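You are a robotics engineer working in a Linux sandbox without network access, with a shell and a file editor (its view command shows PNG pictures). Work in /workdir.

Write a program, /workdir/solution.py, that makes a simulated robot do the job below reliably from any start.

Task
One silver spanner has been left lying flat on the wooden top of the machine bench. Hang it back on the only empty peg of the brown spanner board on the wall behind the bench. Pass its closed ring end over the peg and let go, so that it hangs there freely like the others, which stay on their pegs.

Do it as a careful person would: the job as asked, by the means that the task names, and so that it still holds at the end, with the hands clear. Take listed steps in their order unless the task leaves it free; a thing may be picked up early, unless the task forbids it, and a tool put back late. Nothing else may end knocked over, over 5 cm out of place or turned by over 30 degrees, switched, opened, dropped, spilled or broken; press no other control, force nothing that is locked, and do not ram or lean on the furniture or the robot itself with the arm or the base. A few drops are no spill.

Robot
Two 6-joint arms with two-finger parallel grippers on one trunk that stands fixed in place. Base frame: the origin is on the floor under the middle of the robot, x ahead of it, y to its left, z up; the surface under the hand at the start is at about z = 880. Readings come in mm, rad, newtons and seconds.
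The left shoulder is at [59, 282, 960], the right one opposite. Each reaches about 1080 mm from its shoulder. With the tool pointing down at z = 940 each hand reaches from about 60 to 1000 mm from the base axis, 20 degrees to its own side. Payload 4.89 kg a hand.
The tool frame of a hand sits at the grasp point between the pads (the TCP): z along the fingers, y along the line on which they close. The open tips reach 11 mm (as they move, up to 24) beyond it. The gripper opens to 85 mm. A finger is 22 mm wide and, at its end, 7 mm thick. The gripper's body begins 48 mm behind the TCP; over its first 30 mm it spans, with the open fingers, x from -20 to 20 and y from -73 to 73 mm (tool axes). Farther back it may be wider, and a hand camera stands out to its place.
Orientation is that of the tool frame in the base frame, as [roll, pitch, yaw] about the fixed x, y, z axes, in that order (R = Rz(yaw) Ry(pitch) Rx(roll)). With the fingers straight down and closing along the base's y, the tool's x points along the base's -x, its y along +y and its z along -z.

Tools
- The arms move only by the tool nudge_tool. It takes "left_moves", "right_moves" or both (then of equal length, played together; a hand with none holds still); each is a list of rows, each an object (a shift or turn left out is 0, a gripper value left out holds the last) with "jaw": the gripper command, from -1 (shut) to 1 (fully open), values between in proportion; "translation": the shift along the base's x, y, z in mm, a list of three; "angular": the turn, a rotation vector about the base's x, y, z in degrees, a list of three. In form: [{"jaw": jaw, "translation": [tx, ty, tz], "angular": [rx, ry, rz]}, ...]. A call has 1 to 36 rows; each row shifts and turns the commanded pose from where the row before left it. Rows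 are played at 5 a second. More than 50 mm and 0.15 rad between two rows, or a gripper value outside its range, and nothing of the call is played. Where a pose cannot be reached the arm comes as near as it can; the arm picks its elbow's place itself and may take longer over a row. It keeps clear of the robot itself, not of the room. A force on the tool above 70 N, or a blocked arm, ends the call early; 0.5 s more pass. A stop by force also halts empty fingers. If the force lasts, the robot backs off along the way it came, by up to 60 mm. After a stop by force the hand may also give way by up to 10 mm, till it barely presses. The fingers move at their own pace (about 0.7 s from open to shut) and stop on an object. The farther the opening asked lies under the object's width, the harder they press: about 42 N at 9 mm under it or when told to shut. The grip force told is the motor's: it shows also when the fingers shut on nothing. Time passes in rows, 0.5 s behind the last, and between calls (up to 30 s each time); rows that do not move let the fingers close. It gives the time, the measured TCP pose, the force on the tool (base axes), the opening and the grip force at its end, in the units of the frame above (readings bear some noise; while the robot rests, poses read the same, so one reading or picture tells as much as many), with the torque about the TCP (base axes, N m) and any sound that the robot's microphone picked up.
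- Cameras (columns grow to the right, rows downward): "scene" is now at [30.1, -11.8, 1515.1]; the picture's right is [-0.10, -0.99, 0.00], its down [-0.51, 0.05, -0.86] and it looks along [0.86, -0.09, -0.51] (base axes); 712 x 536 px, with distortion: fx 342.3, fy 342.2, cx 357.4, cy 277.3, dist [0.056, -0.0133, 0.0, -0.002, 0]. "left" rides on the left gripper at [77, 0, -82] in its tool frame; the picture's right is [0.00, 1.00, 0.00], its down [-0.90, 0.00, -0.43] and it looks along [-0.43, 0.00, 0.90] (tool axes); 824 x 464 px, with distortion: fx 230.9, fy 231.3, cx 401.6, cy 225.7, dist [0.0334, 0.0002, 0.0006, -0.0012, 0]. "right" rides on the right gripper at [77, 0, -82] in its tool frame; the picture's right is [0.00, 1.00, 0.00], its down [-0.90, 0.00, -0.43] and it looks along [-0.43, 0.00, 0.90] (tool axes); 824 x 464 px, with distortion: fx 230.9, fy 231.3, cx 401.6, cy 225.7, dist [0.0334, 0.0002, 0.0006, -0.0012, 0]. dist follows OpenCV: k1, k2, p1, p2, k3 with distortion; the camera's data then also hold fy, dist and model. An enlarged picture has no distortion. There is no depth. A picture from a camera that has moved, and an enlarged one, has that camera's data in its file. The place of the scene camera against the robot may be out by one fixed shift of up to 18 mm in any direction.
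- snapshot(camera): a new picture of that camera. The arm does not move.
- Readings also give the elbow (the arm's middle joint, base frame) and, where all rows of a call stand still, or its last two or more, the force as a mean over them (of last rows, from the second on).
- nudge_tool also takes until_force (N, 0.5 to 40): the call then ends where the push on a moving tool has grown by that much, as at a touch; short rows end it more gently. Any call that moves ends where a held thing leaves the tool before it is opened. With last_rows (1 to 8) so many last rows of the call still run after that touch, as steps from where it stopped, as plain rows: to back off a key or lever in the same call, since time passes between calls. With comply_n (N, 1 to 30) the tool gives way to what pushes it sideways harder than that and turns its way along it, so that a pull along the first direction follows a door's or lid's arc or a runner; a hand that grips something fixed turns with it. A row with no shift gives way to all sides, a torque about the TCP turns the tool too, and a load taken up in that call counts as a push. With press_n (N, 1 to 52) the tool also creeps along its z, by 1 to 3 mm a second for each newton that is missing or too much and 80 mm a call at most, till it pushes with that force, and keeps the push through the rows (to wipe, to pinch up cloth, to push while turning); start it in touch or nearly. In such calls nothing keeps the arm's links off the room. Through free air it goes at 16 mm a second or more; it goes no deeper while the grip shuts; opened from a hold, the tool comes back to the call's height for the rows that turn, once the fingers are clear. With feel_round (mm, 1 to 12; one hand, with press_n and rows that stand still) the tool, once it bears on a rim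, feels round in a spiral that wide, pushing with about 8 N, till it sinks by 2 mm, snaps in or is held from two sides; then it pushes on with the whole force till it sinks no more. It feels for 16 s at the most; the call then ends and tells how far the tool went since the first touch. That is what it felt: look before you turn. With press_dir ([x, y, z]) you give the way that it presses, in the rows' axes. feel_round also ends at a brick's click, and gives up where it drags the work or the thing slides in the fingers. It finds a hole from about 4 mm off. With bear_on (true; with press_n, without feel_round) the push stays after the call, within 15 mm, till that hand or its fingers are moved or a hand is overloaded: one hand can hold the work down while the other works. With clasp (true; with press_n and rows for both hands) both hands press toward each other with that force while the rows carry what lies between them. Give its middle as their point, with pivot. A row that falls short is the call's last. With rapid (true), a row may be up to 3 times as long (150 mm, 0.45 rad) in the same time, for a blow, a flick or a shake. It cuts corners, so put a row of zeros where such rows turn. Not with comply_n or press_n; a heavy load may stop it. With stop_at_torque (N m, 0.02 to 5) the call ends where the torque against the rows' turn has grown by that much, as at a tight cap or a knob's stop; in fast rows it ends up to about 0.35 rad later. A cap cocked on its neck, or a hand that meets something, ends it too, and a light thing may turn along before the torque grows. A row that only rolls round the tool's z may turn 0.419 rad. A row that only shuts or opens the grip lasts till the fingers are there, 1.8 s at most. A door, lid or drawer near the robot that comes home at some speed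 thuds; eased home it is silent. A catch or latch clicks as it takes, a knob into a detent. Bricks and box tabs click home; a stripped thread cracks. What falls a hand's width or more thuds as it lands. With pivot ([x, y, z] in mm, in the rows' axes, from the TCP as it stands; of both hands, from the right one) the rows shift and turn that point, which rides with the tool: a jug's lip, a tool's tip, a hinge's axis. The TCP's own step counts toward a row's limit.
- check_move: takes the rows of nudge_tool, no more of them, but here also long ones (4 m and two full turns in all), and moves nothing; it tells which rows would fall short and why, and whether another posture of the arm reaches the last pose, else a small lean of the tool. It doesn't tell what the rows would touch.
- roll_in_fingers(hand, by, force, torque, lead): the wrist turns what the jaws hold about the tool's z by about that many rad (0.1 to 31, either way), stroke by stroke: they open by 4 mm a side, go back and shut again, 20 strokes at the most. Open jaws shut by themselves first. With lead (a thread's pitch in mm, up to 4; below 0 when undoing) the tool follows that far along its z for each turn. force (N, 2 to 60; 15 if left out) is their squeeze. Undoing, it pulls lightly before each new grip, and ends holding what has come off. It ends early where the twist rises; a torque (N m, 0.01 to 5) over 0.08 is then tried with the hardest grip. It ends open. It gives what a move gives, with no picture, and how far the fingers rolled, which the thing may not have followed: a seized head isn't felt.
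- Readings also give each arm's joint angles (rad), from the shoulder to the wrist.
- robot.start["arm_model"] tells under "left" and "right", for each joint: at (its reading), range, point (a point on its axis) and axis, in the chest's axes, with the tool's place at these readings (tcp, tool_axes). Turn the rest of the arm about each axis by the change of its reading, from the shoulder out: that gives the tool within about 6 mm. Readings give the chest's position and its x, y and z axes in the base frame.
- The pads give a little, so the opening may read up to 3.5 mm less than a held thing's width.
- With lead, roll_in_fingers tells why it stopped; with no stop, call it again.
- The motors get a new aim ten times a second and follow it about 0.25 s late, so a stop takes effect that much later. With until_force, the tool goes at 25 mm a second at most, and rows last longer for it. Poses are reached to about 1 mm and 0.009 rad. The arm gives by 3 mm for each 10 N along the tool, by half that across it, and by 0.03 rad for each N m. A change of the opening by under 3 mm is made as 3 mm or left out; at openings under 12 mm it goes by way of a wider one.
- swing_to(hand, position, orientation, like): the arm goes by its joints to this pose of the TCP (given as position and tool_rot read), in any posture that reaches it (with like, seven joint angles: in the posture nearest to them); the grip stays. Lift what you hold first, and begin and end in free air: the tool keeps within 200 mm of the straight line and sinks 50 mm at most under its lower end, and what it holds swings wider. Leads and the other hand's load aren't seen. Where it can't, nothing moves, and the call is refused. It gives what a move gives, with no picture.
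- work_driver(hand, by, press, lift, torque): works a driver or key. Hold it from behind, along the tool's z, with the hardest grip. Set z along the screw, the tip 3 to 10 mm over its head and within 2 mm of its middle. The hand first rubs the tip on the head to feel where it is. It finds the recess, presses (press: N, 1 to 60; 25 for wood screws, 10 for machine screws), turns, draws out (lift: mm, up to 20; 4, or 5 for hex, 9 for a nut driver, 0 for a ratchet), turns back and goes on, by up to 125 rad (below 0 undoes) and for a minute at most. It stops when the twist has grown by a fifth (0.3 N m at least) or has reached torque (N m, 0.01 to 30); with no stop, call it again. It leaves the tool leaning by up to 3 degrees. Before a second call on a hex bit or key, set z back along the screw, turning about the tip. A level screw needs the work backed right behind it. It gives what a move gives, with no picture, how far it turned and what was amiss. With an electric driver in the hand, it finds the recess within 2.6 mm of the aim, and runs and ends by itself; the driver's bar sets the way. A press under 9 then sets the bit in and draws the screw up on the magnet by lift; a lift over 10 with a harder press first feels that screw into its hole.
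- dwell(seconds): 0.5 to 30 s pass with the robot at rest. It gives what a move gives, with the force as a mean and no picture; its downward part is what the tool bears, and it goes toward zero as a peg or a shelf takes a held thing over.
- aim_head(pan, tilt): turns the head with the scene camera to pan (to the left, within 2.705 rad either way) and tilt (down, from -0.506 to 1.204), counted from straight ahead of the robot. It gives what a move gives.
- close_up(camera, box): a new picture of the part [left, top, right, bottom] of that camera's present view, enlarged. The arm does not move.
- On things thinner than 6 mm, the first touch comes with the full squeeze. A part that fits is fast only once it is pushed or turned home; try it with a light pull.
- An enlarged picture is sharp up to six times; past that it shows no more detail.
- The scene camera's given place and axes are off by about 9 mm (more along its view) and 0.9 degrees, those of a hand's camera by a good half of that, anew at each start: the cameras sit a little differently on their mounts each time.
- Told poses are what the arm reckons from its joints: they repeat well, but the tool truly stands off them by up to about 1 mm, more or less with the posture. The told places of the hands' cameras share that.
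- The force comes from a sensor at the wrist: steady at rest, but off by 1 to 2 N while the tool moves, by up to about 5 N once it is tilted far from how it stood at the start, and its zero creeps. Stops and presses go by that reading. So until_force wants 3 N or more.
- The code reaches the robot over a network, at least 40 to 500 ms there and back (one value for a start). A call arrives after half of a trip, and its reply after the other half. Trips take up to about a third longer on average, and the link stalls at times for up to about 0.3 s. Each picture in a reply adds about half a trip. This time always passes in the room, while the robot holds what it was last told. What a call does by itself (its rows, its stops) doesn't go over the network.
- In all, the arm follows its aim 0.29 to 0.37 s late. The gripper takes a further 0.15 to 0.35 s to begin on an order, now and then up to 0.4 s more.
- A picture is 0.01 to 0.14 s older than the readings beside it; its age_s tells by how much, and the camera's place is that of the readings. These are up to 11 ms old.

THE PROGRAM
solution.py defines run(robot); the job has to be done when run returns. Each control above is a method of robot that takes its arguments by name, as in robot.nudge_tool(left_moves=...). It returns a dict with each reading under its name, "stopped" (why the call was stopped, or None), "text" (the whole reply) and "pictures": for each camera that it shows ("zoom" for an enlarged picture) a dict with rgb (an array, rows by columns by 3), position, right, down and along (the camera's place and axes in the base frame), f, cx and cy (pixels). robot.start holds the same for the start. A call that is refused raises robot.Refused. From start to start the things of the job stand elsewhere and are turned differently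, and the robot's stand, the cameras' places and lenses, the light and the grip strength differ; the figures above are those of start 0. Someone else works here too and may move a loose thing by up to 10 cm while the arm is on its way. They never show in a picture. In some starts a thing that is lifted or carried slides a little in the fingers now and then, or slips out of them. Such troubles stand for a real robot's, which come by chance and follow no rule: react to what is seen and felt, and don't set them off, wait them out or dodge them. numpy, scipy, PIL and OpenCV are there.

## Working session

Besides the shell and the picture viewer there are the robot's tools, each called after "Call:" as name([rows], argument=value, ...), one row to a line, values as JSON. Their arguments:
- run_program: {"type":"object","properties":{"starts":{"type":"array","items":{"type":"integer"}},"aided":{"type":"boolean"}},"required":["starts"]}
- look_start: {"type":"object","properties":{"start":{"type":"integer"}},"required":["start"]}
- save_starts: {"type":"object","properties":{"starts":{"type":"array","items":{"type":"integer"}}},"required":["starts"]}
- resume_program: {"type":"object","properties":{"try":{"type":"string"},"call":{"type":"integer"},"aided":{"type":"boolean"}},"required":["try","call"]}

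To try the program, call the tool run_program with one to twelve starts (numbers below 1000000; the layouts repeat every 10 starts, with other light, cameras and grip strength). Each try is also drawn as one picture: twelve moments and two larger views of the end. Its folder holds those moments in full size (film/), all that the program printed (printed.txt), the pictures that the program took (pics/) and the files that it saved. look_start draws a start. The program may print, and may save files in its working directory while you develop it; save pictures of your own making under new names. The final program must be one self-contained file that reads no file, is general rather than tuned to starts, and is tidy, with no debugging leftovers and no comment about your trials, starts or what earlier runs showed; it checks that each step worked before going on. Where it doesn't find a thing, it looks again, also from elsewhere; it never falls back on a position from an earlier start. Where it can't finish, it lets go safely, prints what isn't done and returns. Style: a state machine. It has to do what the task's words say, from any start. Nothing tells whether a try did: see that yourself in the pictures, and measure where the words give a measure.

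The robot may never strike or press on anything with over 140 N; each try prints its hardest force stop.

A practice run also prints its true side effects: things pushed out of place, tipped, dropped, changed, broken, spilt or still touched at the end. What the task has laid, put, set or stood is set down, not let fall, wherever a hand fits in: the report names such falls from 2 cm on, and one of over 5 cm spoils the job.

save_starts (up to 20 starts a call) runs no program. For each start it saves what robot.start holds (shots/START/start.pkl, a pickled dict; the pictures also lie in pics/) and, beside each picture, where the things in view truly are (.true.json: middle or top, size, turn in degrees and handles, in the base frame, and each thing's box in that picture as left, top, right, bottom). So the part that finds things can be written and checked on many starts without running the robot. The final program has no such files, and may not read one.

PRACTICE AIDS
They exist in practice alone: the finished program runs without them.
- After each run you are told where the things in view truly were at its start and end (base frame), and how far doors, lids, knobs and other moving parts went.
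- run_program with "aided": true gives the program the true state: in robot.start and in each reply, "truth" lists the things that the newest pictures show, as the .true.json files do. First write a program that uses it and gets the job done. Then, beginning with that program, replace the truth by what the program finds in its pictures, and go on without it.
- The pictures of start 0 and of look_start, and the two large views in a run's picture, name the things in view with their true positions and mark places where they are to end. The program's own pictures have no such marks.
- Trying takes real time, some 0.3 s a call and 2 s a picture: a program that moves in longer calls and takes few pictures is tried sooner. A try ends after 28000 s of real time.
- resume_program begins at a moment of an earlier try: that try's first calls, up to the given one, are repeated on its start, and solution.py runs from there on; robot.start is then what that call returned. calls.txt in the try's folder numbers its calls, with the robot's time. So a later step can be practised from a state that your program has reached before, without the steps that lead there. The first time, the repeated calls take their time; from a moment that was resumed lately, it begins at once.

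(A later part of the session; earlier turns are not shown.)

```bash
            filled &= (pale > 0.5) | ~seen
            witnessed |= seen
        filled[:, :, 0] &= witnessed[:, :, 0]
        if spanner is not None:
            local = place(np.linalg.inv(spanner), cells[:, :, 0])
            outline = np.array([(-150, 0, -9, 9, -99, 99), (-16, 16, -16, 16, -99, 99), (-183, -146, -15, 15, -99, 99)])
            filled[:, :, 0] &= box_distance(local, outline) > 0
        self.filled = filled = np.logical_and.accumulate(filled, axis=2)
        filled[0, 0, 0] = True
        self.field = ndimage.distance_transform_edt(~filled, sampling=self.CELL) - self.CELL / 2

    def distance(self, points):
        index = np.moveaxis((points - self.corner) / self.CELL, -1, 0)
        index[2] = np.maximum(index[2], 0)
        return ndimage.map_coordinates(self.field, index, order=1, cval=np.inf)


def fill_small_holes(mask, width):
    holes, _ = ndimage.label(ndimage.binary_fill_holes(mask) & ~mask)
    return mask | ((holes > 0) & (np.bincount(holes.ravel())[holes] < width ** 2))


# ------------------------------------------------------------------ the arm

def hand_spheres(opening):
    """Spheres (x, y, z, radius) in the tool frame that cover the hand."""
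    half = opening / 2
    finger = [(x, half + y, z, 1) for x in (-10, 0, 10) for y in (1, 6.5) for z in (FINGERTIP - 1, 15, -12)]
    finger += [(x, half + 13, z, 1) for x in (-7, 7) for z in (14, 4, -6, -16)]
    finger += [(x, half + 7.5, z, 7) for x in (-13, 13) for z in (-22, -35, -48)]
    finger += [(x, y, z, 7.5) for x in (-7, 7) for y, z in np.linspace((half + 27, -28), (62, -75), 6)]
    body = [(0, 0, -68, 22), (0, 0, -100, 42), (0, 0, -130, 41), (0, 0, -160, 41),
            (80, 0, -102, 22), (52, 0, -118, 12), (-42, 0, -97, 21), (-42, 0, -117, 21)]
    finger = np.array(finger, float)
    return np.vstack([finger, finger * (1, -1, 1, 1), body])


def spanner_spheres(held):
    """Spheres in the tool frame that cover a held spanner."""
    centres = place(held, np.linspace((0, 0, 0), (-167, 0, 0), 8))
    return np.column_stack([centres, np.full(len(centres), 15)])


class Kinematics:
    """One arm's forward and inverse kinematics, for many rows of joint angles at once."""

    JOINTS = [0, 1, 3, 4, 5, 6]                     # the readings hold one joint that never moves

    def __init__(self, start, side):
        model = start["arm_model"][side]
        chest = np.eye(4)
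        chest[:3] = np.column_stack([*start["chest axes"], start["chest position"]])
        self.rest = np.array(model["at"])[self.JOINTS]
        self.points = place(chest, np.array(model["point"])[self.JOINTS])
        self.axes = unit(np.array(model["axis"])[self.JOINTS] @ chest[:3, :3].T)
        self.rest_tool = chest @ pose_from_axes(model["tcp"], model["tool_axes"][0], model["tool_axes"][2])
        self.limits = np.array(model["range"])[self.JOINTS] + (0.025, -0.025)
        self.limits[2, 0] = 0.2                     # keep off the stretched elbow
        self.limits[4] = np.sort(np.sign(self.rest[4]) * np.array([0.35, np.pi - 0.35]))    # and the flat wrist
        self.link_spheres = self.cover_links()

    def cover_links(self):
        """For each link between shoulder and flange, spheres that cover it in the rest posture."""
        _, shoulder, elbow, wrist1, wrist2, flange = self.points
        inward = unit(wrist2 - wrist1)
        inner_elbow = elbow + inward * ((shoulder - elbow) @ inward)
        back = -self.rest_tool[:3, 2]
        wrist3 = flange + back * ((wrist2 - flange) @ back)

        def chain(a, b, radius, count):
            return np.column_stack([np.linspace(a, b, count), np.full(count, radius)])

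        return {1: np.vstack([chain((shoulder + inner_elbow) / 2, inner_elbow, 62, 4),
                              chain(inner_elbow + 20 * inward, elbow, 66, 4)]),
                2: np.vstack([chain(elbow, wrist1, 50, 9), chain(wrist1 - 25 * inward, wrist1 + 40 * inward, 46, 3)]),
                3: chain(wrist2 - 25 * unit(wrist3 - wrist2), wrist3, 45, 5),
                4: chain(wrist3 + 25 * back, flange - 20 * back, 42, 7)}

    def links(self, joints):
        """How each link is moved from its rest posture."""
        moved, out = np.eye(4), []
        for i, (point, axis) in enumerate(zip(self.points, self.axes)):
            moved = moved @ pose(point, np.degrees(joints[..., i, None] - self.rest[i]) * axis) @ pose(-point)
            out.append(moved)
        return out

    def tool(self, joints):
        return self.links(joints)[-1] @ self.rest_tool

    def spheres(self, joints, on_tool):
        """Centres and radii of the spheres of the links and of those on the tool, and each one's link."""
        links = self.links(joints)
        groups = [(links[i], spheres, i) for i, spheres in self.link_spheres.items()]
        groups.append((links[-1] @ self.rest_tool, on_tool, 5))
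        return (np.concatenate([place(frame, spheres[:, :3]) for frame, spheres, _ in groups], axis=-2),
                np.concatenate([spheres[:, 3] for _, spheres, _ in groups]),
                np.concatenate([np.full(len(spheres), i) for _, spheres, i in groups]))

    def solve(self, tools):
        """Joint angles for tool poses, with elbow and wrist as in the rest posture, and which are in reach."""
        joints = np.tile(self.rest, (len(tools), 1))
        for _ in range(60):
            links = self.links(joints)
            now = links[-1] @ self.rest_tool
            miss = np.hstack([tools[:, :3, 3] - now[:, :3, 3], 250 * (tools[:, :3, 2] - now[:, :3, 2])])
            columns = []
            for link, point, axis in zip(links[:5], self.points, self.axes):
                axis = link[:, :3, :3] @ axis
                columns.append(np.hstack([np.cross(axis, now[:, :3, 3] - place(link, point)),
                                          250 * np.cross(axis, now[:, :3, 2])]))
            rows = np.stack(columns, axis=1)
            step = np.linalg.solve(rows @ rows.swapaxes(1, 2) + 100 * np.eye(5), rows @ miss[..., None])[..., 0]
            step *= 0.2 / np.maximum(abs(step).max(axis=1, keepdims=True), 0.2)
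            joints[:, :5] = np.clip(joints[:, :5] + step, *self.limits[:5].T)
        roll = (difference(now, tools)[1] * (links[-1][:, :3, :3] @ self.axes[5])).sum(axis=1)
        joints[:, 5] = (joints[:, 5] + roll + np.pi) % (2 * np.pi) - np.pi
        rolls_there = (joints[:, 5] > self.limits[5, 0]) & (joints[:, 5] < self.limits[5, 1])
        return joints, (np.linalg.norm(miss, axis=1) < 0.5) & rolls_there


class Arm:
    """One arm with its hand and camera: looks, and moves that keep clear of the workplace."""

    def __init__(self, robot, side, bench):
        self.robot, self.side, self.bench = robot, side, bench
        self.kinematics = Kinematics(robot.start, side)
        self.read(robot.start)
        self.told_camera = np.linalg.inv(self.tool) @ View(robot.start["pictures"][side]).pose
        self.mount = np.eye(4)
        self.held = None                            # the spanner's pose in the tool frame, while gripped
        self.margin = 50.0                          # room to keep in passing; less once the bench is measured
        other = Kinematics(robot.start, "left" if side == "right" else "right")
        self.other_arm = other.spheres(other.rest, np.array([(0, 0, 0, 60), (0, 0, -90, 100.0)]))[:2]

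    def read(self, reply):
        self.tool = pose(reply[f"{self.side}_position"],
                         Rotation.from_euler("xyz", reply[f"{self.side}_tool_rot"]).as_rotvec(degrees=True))
        self.joints = np.array(reply[f"{self.side}_joint angles"])[Kinematics.JOINTS]
        self.opening = reply[f"{self.side}_grip_width"]

    # --- the camera

    @property
    def camera(self):
        """The camera's pose in the tool frame."""
        return self.told_camera @ self.mount

    def view(self, picture):
        tip = place(np.linalg.inv(self.camera), (14, 0, FINGERTIP))
        return View(picture, self.mount, tip[1] / tip[2])

    def snapshot(self):
        return self.view(self.robot.snapshot(camera=self.side)["pictures"][self.side])

    def close_up(self, points):
        """An enlarged view that takes in these points."""
        whole = View(self.robot.start["pictures"][self.side])
        whole.pose = self.tool @ self.camera
        whole.origin = whole.pose[:3, 3]
        pixels = whole.project(np.asarray(points))[0]
        size = np.array(whole.rgb.shape[1::-1])
        low, high = np.clip(pixels.min(axis=0), 0, size), np.clip(pixels.max(axis=0), 0, size)
        span = size * np.clip(((high - low) / size).max(), 0.2, 1)
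        corner = np.clip((low + high - span) / 2, 0, size - span)
        box = [int(value) for value in (*corner, *(corner + span))]
        return self.view(self.robot.close_up(camera=self.side, box=box)["pictures"]["zoom"])

    def gaze_poses(self, eye, target, tops):
        """Tool poses that show the target from the eye above the fingers; one for each way up of the picture."""
        poses = [pose_from_axes(eye, top, target - eye) for top in tops]
        return np.array(poses) @ pose(turn=(0, 8, 0)) @ pose(-self.camera[:3, 3])

    # --- room to move

    def clearance(self, joints, crowded=True, opening=None):
        """The least room between the arm, with what it holds, and everything else."""
        on_tool = hand_spheres(self.opening if opening is None else opening)
        if self.held is not None and crowded:
            on_tool = np.vstack([on_tool, spanner_spheres(self.held)])
        centres, radii, link = self.kinematics.spheres(joints, on_tool)
        on_bench = place(np.linalg.inv(self.bench), centres)
        room = machine_distance(on_bench)
        if crowded:
            room = np.minimum(room, box_distance(on_bench, CROWDED_BOXES))
        room[..., link > 1] = np.minimum(room, box_distance(centres, ROBOT_BOXES))[..., link > 1]
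        least = (room - radii).min(axis=-1)
        bulky = (link > 2) & (radii > 10)
        others = [self.other_arm, (centres[..., link == 1, :], radii[link == 1])]
        for other_centres, other_radii in others:
            gaps = np.linalg.norm(centres[..., bulky, None, :] - other_centres[..., None, :, :], axis=-1)
            least = np.minimum(least, (gaps - radii[bulky, None] - other_radii).min(axis=(-1, -2)))
        return least

    def passable(self, a, b, ends, end_room):
        """Whether the straight joint paths from rows a to rows b keep their margin, less near tight ends."""
        a, b = np.broadcast_arrays(np.atleast_2d(a), np.atleast_2d(b))
        path = np.linspace(a, b, int(abs(b - a)[:, :5].max() / 0.04) + 12, axis=1)
        from_ends = np.linalg.norm(self.kinematics.tool(path)[..., None, :3, 3] - ends, axis=-1)
        wanted = np.minimum(self.margin, (end_room - 3 + 0.12 * from_ends).min(axis=-1))
        return (self.clearance(path) >= wanted).all(axis=1)

    def route(self, goal):
        """Joint waypoints from here to the goal."""
        both = np.array([self.joints, goal])
        ends = (self.kinematics.tool(both)[:, :3, 3], self.clearance(both))
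        if self.passable(self.joints, goal, *ends)[0]:
            return [goal]
        random = np.random.default_rng(0)
        for scatter in (0.1, 0.2, 0.35, 0.5, 0.7):
            vias = self.joints + random.random((120, 1)) * (goal - self.joints) + random.normal(0, scatter, (120, 6))
            vias = np.clip(vias, *self.kinematics.limits.T)
            vias = vias[self.clearance(vias) >= self.margin]
            vias = vias[np.argsort(np.linalg.norm(vias[:, None] - both, axis=-1).sum(axis=1))][:40]
            if len(vias):
                first, last = self.passable(self.joints, vias, *ends), self.passable(vias, goal, *ends)
                if (first & last).any():
                    return [vias[first & last][0], goal]
                for a, b in itertools.product(vias[first][:4], vias[last][:4]):
                    if self.passable(a, b, *ends)[0]:
                        return [a, b, goal]
        raise Setback("there is no clear way for the arm")

    # --- moves

    def play(self, rows, **stops):
        """Play rows and let the arm settle; tells whether a touch ended them early."""
        reply = self.robot.nudge_tool(**{f"{self.side}_moves": rows + [{}, {}]}, **stops)
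        self.read(reply)
        if self.held is not None and not self.grips_shank():
            self.held = None
            raise Setback("the spanner has slipped out of the fingers")
        if reply["stopped"] and not stops:
            raise Setback(f"the arm was stopped: {reply['stopped']}")
        return bool(reply["stopped"])

    def follow(self, path, step, **stops):
        """Follow a dense path of poses, at most a step a row, easing in and out."""
        shift, turn = difference(path[:-1], path[1:])
        effort = np.maximum(np.linalg.norm(shift, axis=1) / step, np.linalg.norm(turn, axis=1) / 0.11)
        done = np.r_[0, np.cumsum(effort)]
        count = int(done[-1]) + 3
        pace = np.minimum(np.minimum(np.arange(count) + 1, count - np.arange(count)), 3)
        marks = np.searchsorted(done, done[-1] * np.cumsum(pace) / pace.sum()).clip(0, len(path) - 1)
        marks[-1] = len(path) - 1
        for chunk in np.array_split(marks, (count + 33) // 34):
            poses = np.concatenate([[self.tool], path[chunk]])
            rows = [{"translation": shift.tolist(), "angular": np.degrees(turn).tolist()}
                    for shift, turn in zip(*difference(poses[:-1], poses[1:]))]
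            if self.play(rows, **stops):
                return True
        return False

    def straight(self, goal, step=20.0, **stops):
        """Move the tool in a straight line; tells whether a touch ended the move early."""
        shift, turn = difference(self.tool, goal)
        share = np.linspace(0, 1, 400)[:, None]
        path = pose(turn=share * np.degrees(turn)) @ self.tool
        path[:, :3, 3] = self.tool[:3, 3] + share * shift
        return self.follow(path, step, **stops)

    def settle_at(self, goal, **stops):
        """Move to a nearby pose as exactly as the arm can."""
        for _ in range(3):
            shift, turn = difference(self.tool, goal)
            if np.linalg.norm(shift) < 0.6 and np.linalg.norm(turn) < 0.007:
                return
            if self.straight(goal, 8.0, **stops):
                raise Setback("the hand met something")
        if np.linalg.norm(difference(self.tool, goal)[0]) > 3:
            raise Setback("the hand does not get where it should")

    def travel(self, goal):
        """Go to these joint angles on a clear route."""
        for waypoint in self.route(goal):
            self.follow(self.kinematics.tool(np.linspace(self.joints, waypoint, 600)), 32.0)
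            if abs(self.joints - waypoint).max() > 0.15:
                raise Setback("the arm did not reach its waypoint")

    def travel_to_any(self, tools, room=None):
        """Go to the nearest of these tool poses that is in reach and clear; tells whether there is one."""
        joints, in_reach = self.kinematics.solve(tools)
        joints = joints[in_reach & (self.clearance(joints) >= (self.margin if room is None else room))]
        if len(joints):
            self.travel(joints[np.argmin(np.linalg.norm((joints - self.joints) * (2, 2, 2, 1, 1, 1), axis=1))])
        return len(joints) > 0

    def look(self, eye, target, tops=None):
        """Bring the camera to the eye, looking at the target; tells whether it could."""
        if tops is None:
            around = pose_from_axes(eye, (0.3, 0.9, 0.3), target - eye)
            tops = (around @ pose(turn=np.outer(np.arange(0, 360, 20), UP)))[:, :3, 0]
        return self.travel_to_any(self.gaze_poses(eye, target, tops))

    # --- the fingers

    def set_opening(self, opening, rows=1):
        """Move the fingers to an opening, spread over so many rows."""
        self.held = None
        widths = np.linspace(self.opening, opening, rows + 1)[1:]
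        self.play([{"jaw": float(np.clip(2 * width / FULL_OPENING - 1, -1, 1))} for width in widths] + [{}, {}])

    def grips_shank(self):
        return abs(self.opening - 2 * SHANK_HALF_WIDTH) < 3.5


# ------------------------------------------------------------------ planning the grasp and the hanging

Grasp = collections.namedtuple("Grasp", "held opening hangs")


def plan_hanging(arm, peg_tip, helds):
    """For each way of holding the spanner, the tool pose that has its ring well on the peg, or None."""
    tilts = np.array(list(itertools.product((0, -6, 6, -10, 10, -14, 14), (0, -5, 5), (0, -4, 4, -8, 8, -12, 12, -16, 16))))
    upright = pose_from_axes(np.zeros(3), UP, (1, 0, 0))
    ring = place(np.linalg.inv(arm.bench), peg_tip) - HANG_DEPTH * PEG_AXIS
    spanners = arm.bench @ pose(ring, tilts * (0, 0, 1)) @ pose(turn=tilts * (1, 1, 0)) @ upright
    plans = []
    for held in helds:
        tools = spanners @ np.linalg.inv(held)
        joints, in_reach = arm.kinematics.solve(shifted(tools, 3 * UP))
        usable = in_reach & (arm.clearance(joints, crowded=False, opening=2 * SHANK_HALF_WIDTH) > 8)
        cost = abs(tilts) @ (1, 2, 1) + 80 * np.maximum(0.38 - joints[:, 2], 0)
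        plans.append(tools[np.argmin(np.where(usable, cost, np.inf))] if usable.any() else None)
    return plans


def ring_in_sight(arm, held):
    """Whether the hand's camera sees a spanner held this way as far as the middle of its ring and beyond."""
    ends = place(np.linalg.inv(arm.camera) @ held, [(6, 0, 0), (-22, 0, 0)])
    fingers = place(np.linalg.inv(arm.camera), (14, 0, FINGERTIP))
    slopes = ends[:, 1] / ends[:, 2]
    return held[0, 0] > 0 and slopes[0] > -0.92 and slopes[1] < fingers[1] / fingers[2]


def plan_grasp(arm, spanner, clutter, peg_tip):
    """The grasp with room for the fingers that best suits the hanging, or None."""
    to_bench = np.linalg.inv(arm.bench)
    along, flip, tilt, lean = np.array(list(itertools.product(
        np.arange(28, 136, 4), (0, 180), (0, -10, 10, -20, 20), (0, -5, 5))), float).T
    zero = np.zeros_like(along)
    turns = pose(turn=np.column_stack([zero, zero, flip])) @ pose(turn=np.column_stack([lean, tilt, zero]))
    dislike = 0.025 * abs(along - 88) + 0.12 * abs(tilt) + 0.3 * abs(lean)
    options = []
    for gaps in itertools.product((2.2, 3.2, 4.5, 6), repeat=2):
        opening = 2 * SHANK_HALF_WIDTH + sum(gaps)
        raised = 11 * abs(np.sin(np.radians(tilt))) + (opening / 2 + 7) * abs(np.sin(np.radians(lean)))
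        tips = np.column_stack([-along, zero + (gaps[1] - gaps[0]) / 2, HALF_THICK - raised])
        tools = pose(tips) @ turns @ pose(-FINGERTIP * UP)
        spheres = hand_spheres(opening)
        centres = place(spanner @ tools, spheres[:, :3])
        room = np.minimum(machine_distance(place(to_bench, centres)), clutter.distance(centres)) - spheres[:, 3]
        room = np.minimum(room.min(axis=1), min(gaps))
        worth = 4 * np.log(np.maximum(room, 0.1)) + 0.05 * sum(gaps) - dislike
        options += [(worth[i], i, tools[i], opening) for i in np.flatnonzero(room > 0.8)]

    hangs, best, best_worth = {}, None, -np.inf
    for worth, i, tool, opening in sorted(options, key=lambda option: -option[0]):
        if worth <= best_worth:
            break
        held = np.linalg.inv(tool)
        if i not in hangs:
            approach = shifted(spanner @ tool, np.outer(np.linspace(0, HOVER, 8), UP))
            joints, in_reach = arm.kinematics.solve(approach)
            free = (in_reach.all() and abs(np.diff(joints, axis=0)).max() < 0.5
                    and arm.clearance(joints, crowded=False, opening=opening).min() > 0.7
                    and arm.clearance(joints, crowded=False, opening=0).min() > 3)
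            hangs[i] = None if not free else (ring_in_sight(arm, held)
                                              and plan_hanging(arm, peg_tip, [held])[0] is not None)
        if hangs[i] is not None and worth - 4 * (not hangs[i]) > best_worth:
            best, best_worth = Grasp(held, opening, hangs[i]), worth - 4 * (not hangs[i])
    print("grasp worth", best_worth, len(options), len(hangs))
    return best


# ------------------------------------------------------------------ the job

class Job:
    """The state machine: each state does one step, checks it, and returns the state that follows."""

    MOST_VISITS = 8

    def __init__(self, robot):
        self.robot = robot
        self.arm = None
        self.sides = ["right", "left"]              # the arms that have not been tried yet
        self.bench = None
        self.wood_warmth = None
        self.peg = None                             # index of the empty peg
        self.peg_tip = None
        self.spanner = None                         # pose of the lying spanner, as last seen
        self.grasp = None
        self.hanging = None                         # tool pose with the ring on the peg
        self.resume = self.survey                   # where to go on after a setback with an empty hand

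    def run(self):
        state, visits = self.survey, collections.Counter()
        while state is not None:
            visits[state.__name__] += 1
            if visits[state.__name__] > self.MOST_VISITS:
                state = self.give_up
            print("state:", state.__name__)
            try:
                state = state()
            except (Setback, self.robot.Refused) as trouble:
                print("setback:", trouble)
                state = None if state == self.give_up else self.recover

    def on_bench(self, *point):
        return place(self.bench, point)

    @property
    def peg_axis(self):
        return self.bench[:3, :3] @ PEG_AXIS

    # --- getting to know the place

    def survey(self):
        """Find the board with the head's camera."""
        for pan in (None, 0.0, -0.6, 0.6, -1.1, 1.1):
            if pan is None:
                picture = self.robot.start["pictures"]["scene"]
            else:
                self.robot.aim_head(pan=pan, tilt=0.2)
                picture = self.robot.snapshot(camera="scene")["pictures"]["scene"]
            self.bench = find_board(View(picture))
            if self.bench is not None:
                print("bench", self.bench[:2, 3].round(1), np.degrees(np.arctan2(*self.bench[1::-1, 0])).round(2))
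                return self.choose_arm
        return self.clear_the_view

    def clear_the_view(self):
        """Draw both hands back and outward, out of the head's sight of the wall."""
        self.robot.nudge_tool(left_moves=[{"translation": [-12, 7, 0]}] * 10,
                              right_moves=[{"translation": [-12, -7, 0]}] * 10)
        return self.survey

    def choose_arm(self):
        """Take the next arm that has not been tried."""
        if not self.sides:
            return self.give_up
        if self.arm is not None:
            self.arm.travel(self.arm.kinematics.rest)
        self.arm = Arm(self.robot, self.sides.pop(0), self.bench)
        self.arm.read(self.robot.dwell(seconds=0.5))
        return self.calibrate

    def calibrate(self):
        """Look at the bench from several sides to learn how the hand's camera sits on its mount."""
        self.resume = self.calibrate
        target, views = self.on_bench(-570, -270, BENCH_TOP), []
        for x, y, height, spin in ((-30, -40, 400, 0), (-150, -60, 330, 40), (-170, 60, 330, 70), (-60, 30, 310, 20),
                                   (-170, 110, 300, -30), (-200, -20, 280, -65), (-110, -40, 320, -20), (-130, 20, 260, 10)):
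            top = self.bench[:3, :3] @ (-np.cos(np.radians(spin)), -np.sin(np.radians(spin)), 0)
            if self.arm.look(target + self.bench[:3, :3] @ (x, y, height), target, [top]):
                views.append(View(self.robot.snapshot(camera=self.arm.side)["pictures"][self.arm.side]))
        if len(views) < 4:
            return self.choose_arm
        self.arm.mount, agreeing = calibrate_mount(views)
        print("mount", len(views), agreeing, self.arm.mount[:3, 3].round(2), np.degrees(difference(np.eye(4), self.arm.mount)[1]).round(3))
        if agreeing < 120:
            raise Setback("the views of the hand's camera do not agree")
        return self.read_board

    def board_views(self):
        """Views of the whole board by the hand's camera, from one place after another."""
        middle = self.on_bench(0, 0, 1400)
        for x, y, z in ((-480, -290, 1400), (-430, -330, 1440), (-560, -250, 1470), (-480, 200, 1450)):
            if self.arm.look(self.on_bench(x, y, z), middle, [UP, -UP]):
                yield self.arm.close_up(place(self.bench, board_outline(55, 5).reshape(-1, 3)))

    def read_board(self):
        """Measure where the board is, and see which of its pegs is empty."""
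        self.resume = self.read_board
        for view in self.board_views():
            bench, contrast = fit_board(view, self.bench, (20, 20, 5, 0.2, 0.2, 2), (20, 8, 3, 1.2))
            evidence = hung_evidence(view, bench)
            print("board", bench[:2, 3].round(1), np.degrees(np.arctan2(*bench[1::-1, 0])).round(2), contrast.round(2), evidence.round(2))
            if np.sort(contrast)[1] > 0.5 and (evidence < 0.15).sum() == 1:
                break
        else:
            raise Setback("no single empty peg is to be seen")
        self.bench = self.arm.bench = bench
        self.arm.margin = 25.0
        self.peg = int(np.nanargmin(evidence))
        self.peg_tip = place(bench, PEG_ROOTS[self.peg] + PEG_LENGTH * PEG_AXIS)
        warmth, seen = view.sample(view.warmth(), place(bench, board_outline(-15, 30)))
        self.wood_warmth = np.median(warmth[seen])
        if plan_hanging(self.arm, self.peg_tip, [pose((95, 0, FINGERTIP - HALF_THICK))])[0] is None:
            return self.choose_arm
        return self.search

    # --- picking the spanner up

    def search(self):
        """Look over the bench for the spanner, nearest places first."""
        self.resume = self.search
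        self.arm.set_opening(FULL_OPENING)
        spots = list(place(self.bench, SEARCH_SPOTS))
        near = self.arm.tool[:3, 3] if self.spanner is None else place(self.spanner, SPANNER_MIDDLE)
        spots.sort(key=lambda spot: np.linalg.norm((spot - near)[:2]))
        for spot in spots:
            for x, y, height in ((0, 0, 370), (-100, -60, 360), (-200, 0, 400), (0, -150, 400), (-100, 0, 480)):
                if self.arm.look(spot + self.bench[:3, :3] @ (x, y, height), spot, [-self.bench[:3, 0], self.bench[:3, 0]]):
                    corners = spot + np.array([(-200, -260, 0), (-200, 260, 0), (200, -260, 0), (200, 260, 0)]) @ self.bench[:3, :3].T
                    found = detect_spanner(self.arm.close_up(corners), spot)
                    if found is not None:
                        self.spanner = found
                        return self.inspect
                    break
        raise Setback("the spanner is nowhere to be seen")

    def inspect(self):
        """View the spanner and what stands round it from several sides, and choose a grasp."""
        middle = place(self.spanner, SPANNER_MIDDLE)
        axes = pose_from_axes(middle, self.spanner[:3, 0], UP)
        around = place(axes, list(itertools.product((-125, 125), (-130, 130), (0,))))
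        tops = (axes @ pose(turn=np.outer((0, -25, 25, -50, 50), UP)))[:, :3, 0]
        views = []
        for x, y in ((-140, 0), (0, -140), (0, 140), (140, 0), (0, 0)):
            for height in (240, 290, 340):
                eye = place(axes, (x, y, height))
                if self.arm.look(eye, middle, tops) or self.arm.look(eye, middle):
                    views.append(self.arm.close_up(around))
                    break
        if len(views) < 2:
            raise Setback("the camera cannot get round the spanner")
        spanner, parts = fit_spanner(views, self.spanner, (3, 3, 4, 2, 2, 1.5))
        print("inspect", len(views), place(spanner, SPANNER_MIDDLE).round(1), spanner[:3, 0].round(3), spanner[:3, 2].round(3), {k: round(v, 2) for k, v in parts.items()})
        if not is_spanner(parts):
            raise Setback("the spanner is no longer where it was seen")
        if -spanner[2, 2] > np.cos(np.radians(6)) and abs(spanner[2, 0]) < 0.02:
            spanner = pose_from_axes(place(spanner, SPANNER_MIDDLE), spanner[:3, 0], -UP) @ pose(-SPANNER_MIDDLE)
        self.spanner = spanner
        ground = place(spanner, SPANNER_MIDDLE) - HALF_THICK * UP
        self.grasp = plan_grasp(self.arm, spanner, Clutter(views, ground, self.wood_warmth, spanner), self.peg_tip)
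        if self.grasp is None:
            raise Setback("there is no room for the fingers beside the spanner")
        print("grasp", self.grasp.held[:3, 3].round(1), np.degrees(difference(np.eye(4), self.grasp.held)[1]).round(), self.grasp.opening, self.grasp.hangs)
        return self.reach_down

    def grasp_pose(self, height=0.0):
        return shifted(self.spanner @ np.linalg.inv(self.grasp.held), height * UP)

    def reach_down(self):
        """Lower the fingers on either side of the shank, looking again on the way."""
        arm = self.arm
        arm.set_opening(self.grasp.opening)
        if not arm.travel_to_any(self.grasp_pose(HOVER)[None], room=3):
            raise Setback("the hand cannot get over the spanner")
        for height in (HOVER, 45.0):
            if arm.straight(self.grasp_pose(height), 5.0, until_force=6):
                raise Setback("the hand met something on its way down")
            view = arm.close_up(place(self.spanner, [(25, -25, 0), (25, 25, 0), (-130, -25, 0), (-130, 25, 0)]))
            spanner, parts = fit_spanner([view], self.spanner, (1.5, 1.5, 0, 0, 0, 1))
            moved = np.linalg.norm(place(spanner, EDGE_POINTS) - place(self.spanner, EDGE_POINTS), axis=1).max()
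            print("relook", place(spanner, SPANNER_MIDDLE).round(1), round(moved, 1), {k: round(v, 2) for k, v in parts.items()})
            if parts["shank"] < 0.2 or moved > 5:
                raise Setback("the spanner is no longer where it was seen")
            self.spanner = spanner
        arm.settle_at(self.grasp_pose(40.0), until_force=6)
        if not arm.straight(self.grasp_pose(8.0), 3.0, until_force=5):
            arm.straight(self.grasp_pose(-3.0), 1.0, until_force=4)
        short = arm.tool[2, 3] - self.grasp_pose()[2, 3]
        print("touch", difference(self.grasp_pose(), arm.tool)[0].round(1))
        if short > 2.5:
            raise Setback("the fingers came down on something")
        return self.take

    def take(self):
        """Shut the fingers on the shank and lift the spanner clear."""
        arm = self.arm
        arm.play([{"translation": [0, 0, 0.6]}])
        arm.set_opening(0)
        print("width", arm.opening)
        if not arm.grips_shank():
            raise Setback("the fingers did not close on the shank")
        arm.held = self.grasp.held.copy()
        arm.held[1, 3] = 0
        if arm.straight(shifted(arm.tool, HOVER * UP), 5.0, until_force=12):
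            raise Setback("the spanner caught on something")
        return self.carry if self.grasp.hangs else self.lay_down

    def lay_down(self):
        raise Setback("not yet")

    # --- hanging it up

    def measure_held(self, view=None):
        """See how the spanner sits in the fingers; returns how far its ring has moved in them."""
        arm = self.arm
        if view is None:
            view = arm.close_up(place(arm.tool, [(125, -25, 20), (125, 25, 20), (5, -25, 20), (5, 25, 20)]))
        tool = view.pose @ np.linalg.inv(arm.camera)
        spanner, parts = fit_spanner([view], tool @ arm.held, (1.5, 1, 1.5, 1, 1.5, 0.7), pivot=(0, 0, 0))
        held = np.linalg.inv(tool) @ spanner
        print("held", held[:3, 3].round(1), np.degrees(difference(np.eye(4), held)[1]).round(1), {k: round(v, 2) for k, v in parts.items()})
        if not is_spanner(parts):
            raise Setback("the ring is not to be seen in the hand")
        moved = np.linalg.norm(held[:3, 3] - arm.held[:3, 3])
        arm.held = held
        return moved

    def before_peg(self, distance):
        """The tool pose with the ring on the peg's line, this far short of its tip."""
        ring = place(self.hanging, self.arm.held[:3, 3])
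        return shifted(self.hanging, self.peg_tip + distance * self.peg_axis - ring)

    def carry(self):
        """Bring the spanner upright before the empty peg."""
        self.measure_held()
        self.hanging = plan_hanging(self.arm, self.peg_tip, [self.arm.held])[0]
        if self.hanging is None:
            return self.lay_down
        if not self.arm.travel_to_any(self.before_peg(60)[None]):
            raise Setback("the hand cannot get before the peg")
        return self.aim

    def peg_view(self):
        ring = place(self.arm.tool @ self.arm.held, [(20, -20, 0), (20, 20, 0), (-45, 0, 0)])
        tip = self.peg_tip + np.array(list(itertools.product((-12, 12), repeat=3)))
        return self.arm.close_up(np.vstack([ring, tip]))

    def aim(self):
        """Fix the peg's tip from both sides of the ring, then line the ring up with the peg."""
        arm, origins, directions = self.arm, [], []
        for side in (-1, 1):
            tool = self.before_peg(55)
            eye, ring = place(tool, arm.camera[:3, 3]), place(tool, arm.held[:3, 3])
            beyond = eye + unit(ring - eye) * np.linalg.norm(self.peg_tip - eye)
            across = self.bench[:3, 1]
            arm.straight(shifted(tool, across * ((self.peg_tip - beyond) @ across + 34 * side)))
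            view = self.peg_view()
            origins.append(view.origin)
            directions.append(find_peg_tip(view, self.peg_tip, 9))
        tip, miss = meet(origins, directions)
        print("tip", tip.round(1), (tip - self.peg_tip).round(1), round(miss, 2))
        if miss > 1.5 or np.linalg.norm(tip - self.peg_tip) > 15:
            raise Setback("the two views of the peg do not agree")
        self.peg_tip = tip
        self.measure_held(view)
        arm.straight(self.before_peg(30))
        return self.thread

    def thread(self):
        """Pass the ring over the peg and lower it until the peg bears it."""
        arm = self.arm
        arm.settle_at(self.before_peg(13), until_force=5)
        self.measure_held(self.peg_view())
        arm.settle_at(self.before_peg(13), until_force=5)
        if arm.straight(self.before_peg(-HANG_DEPTH), 2.0, until_force=4):
            raise Setback("the ring met the peg")
        top = arm.tool[2, 3]
        touched = arm.straight(shifted(arm.tool, -11 * UP), 0.6, until_force=3)
        print("lowered", touched, round(top - arm.tool[2, 3], 1), arm.joints)
        if not touched:
            raise Setback("the peg does not bear the ring")
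        return self.release

    def release(self):
        """Let go slowly, so that the spanner comes to hang without swinging, and draw back."""
        self.resume = self.verify
        self.arm.set_opening(58, rows=11)
        self.arm.straight(shifted(self.arm.tool, -110 * self.bench[:3, 0]), 12.0)
        return self.verify

    def verify(self):
        """See that a spanner now hangs on every peg."""
        for view in self.board_views():
            evidence = hung_evidence(view, self.bench)
            print("verify", evidence.round(2))
            if (evidence > 0.15).all():
                return self.finish
        return self.search

    def finish(self):
        self.arm.travel(self.arm.kinematics.rest)
        print("done: the spanner hangs on its peg")
        return None

    # --- when things go wrong

    def recover(self):
        return self.give_up

    def give_up(self):
        print("not done: the spanner is not on its peg")
        return None


def run(robot):
    Job(robot).run()
EOF
cat > tmp/t1.py <<'EOF'
import sys,time,pickle; sys.path.insert(0,'.')
from solution import *
def true_bench(i):
    k=i%10
    P={5:([953,-692,0],-45)}.get(k,([963,-65 if k in (0,3) else -115,0],0))
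    return pose(P[0],(0,0,P[1]))@pose((25,212.5,0))
if __name__=='__main__':
  for i in range(20):
    s=pickle.load(open(f'shots/{i}/start.pkl','rb')); t=time.time()
    b=find_board(View(s['pictures']['scene']))
    if b is None: print(i,None); continue
    e=np.linalg.inv(true_bench(i))@b
    print(i,e[:2,3].round(),np.degrees(np.arctan2(e[1,0],e[0,0])).round(1),'at press',(place(e,(-500,-100,0))-(-500,-100,0))[:2].round(),round(time.time()-t,1))
EOF
python3 tmp/t1.py
```

```text
0 [-5. -0.] -2.1 at press [-9. 18.] 0.4
1 [-15.   1.] -2.9 at press [-19.  27.] 0.3
2 None
3 None
4 [-16.  -2.] -2.6 at press [-20.  21.] 0.2
5 [-22.  -1.] -2.0 at press [-25.  16.] 0.3
6 [-31.   7.] -0.4 at press [-32.  11.] 0.3
7 [-34.   6.] -1.9 at press [-37.  22.] 0.3
8 [4. 3.] -2.5 at press [-0. 25.] 0.3
9 None
10 None
11 [-2. 23.] -0.2 at press [-2. 25.] 0.3
12 [-9. -8.] -1.0 at press [-10.   1.] 0.3
13 None
14 [-2. -0.] -1.4 at press [-5. 13.] 0.3
15 [-30. -15.] -2.2 at press [-34.   5.] 0.3
16 [ 6. -1.] 0.5 at press [ 7. -5.] 0.3
17 [0. 0.] -0.5 at press [-0.  5.] 0.3
18 [ 1. 10.] -0.7 at press [-0. 16.] 0.2
19 [-20.   8.] -0.4 at press [-21.  11.] 0.3
```

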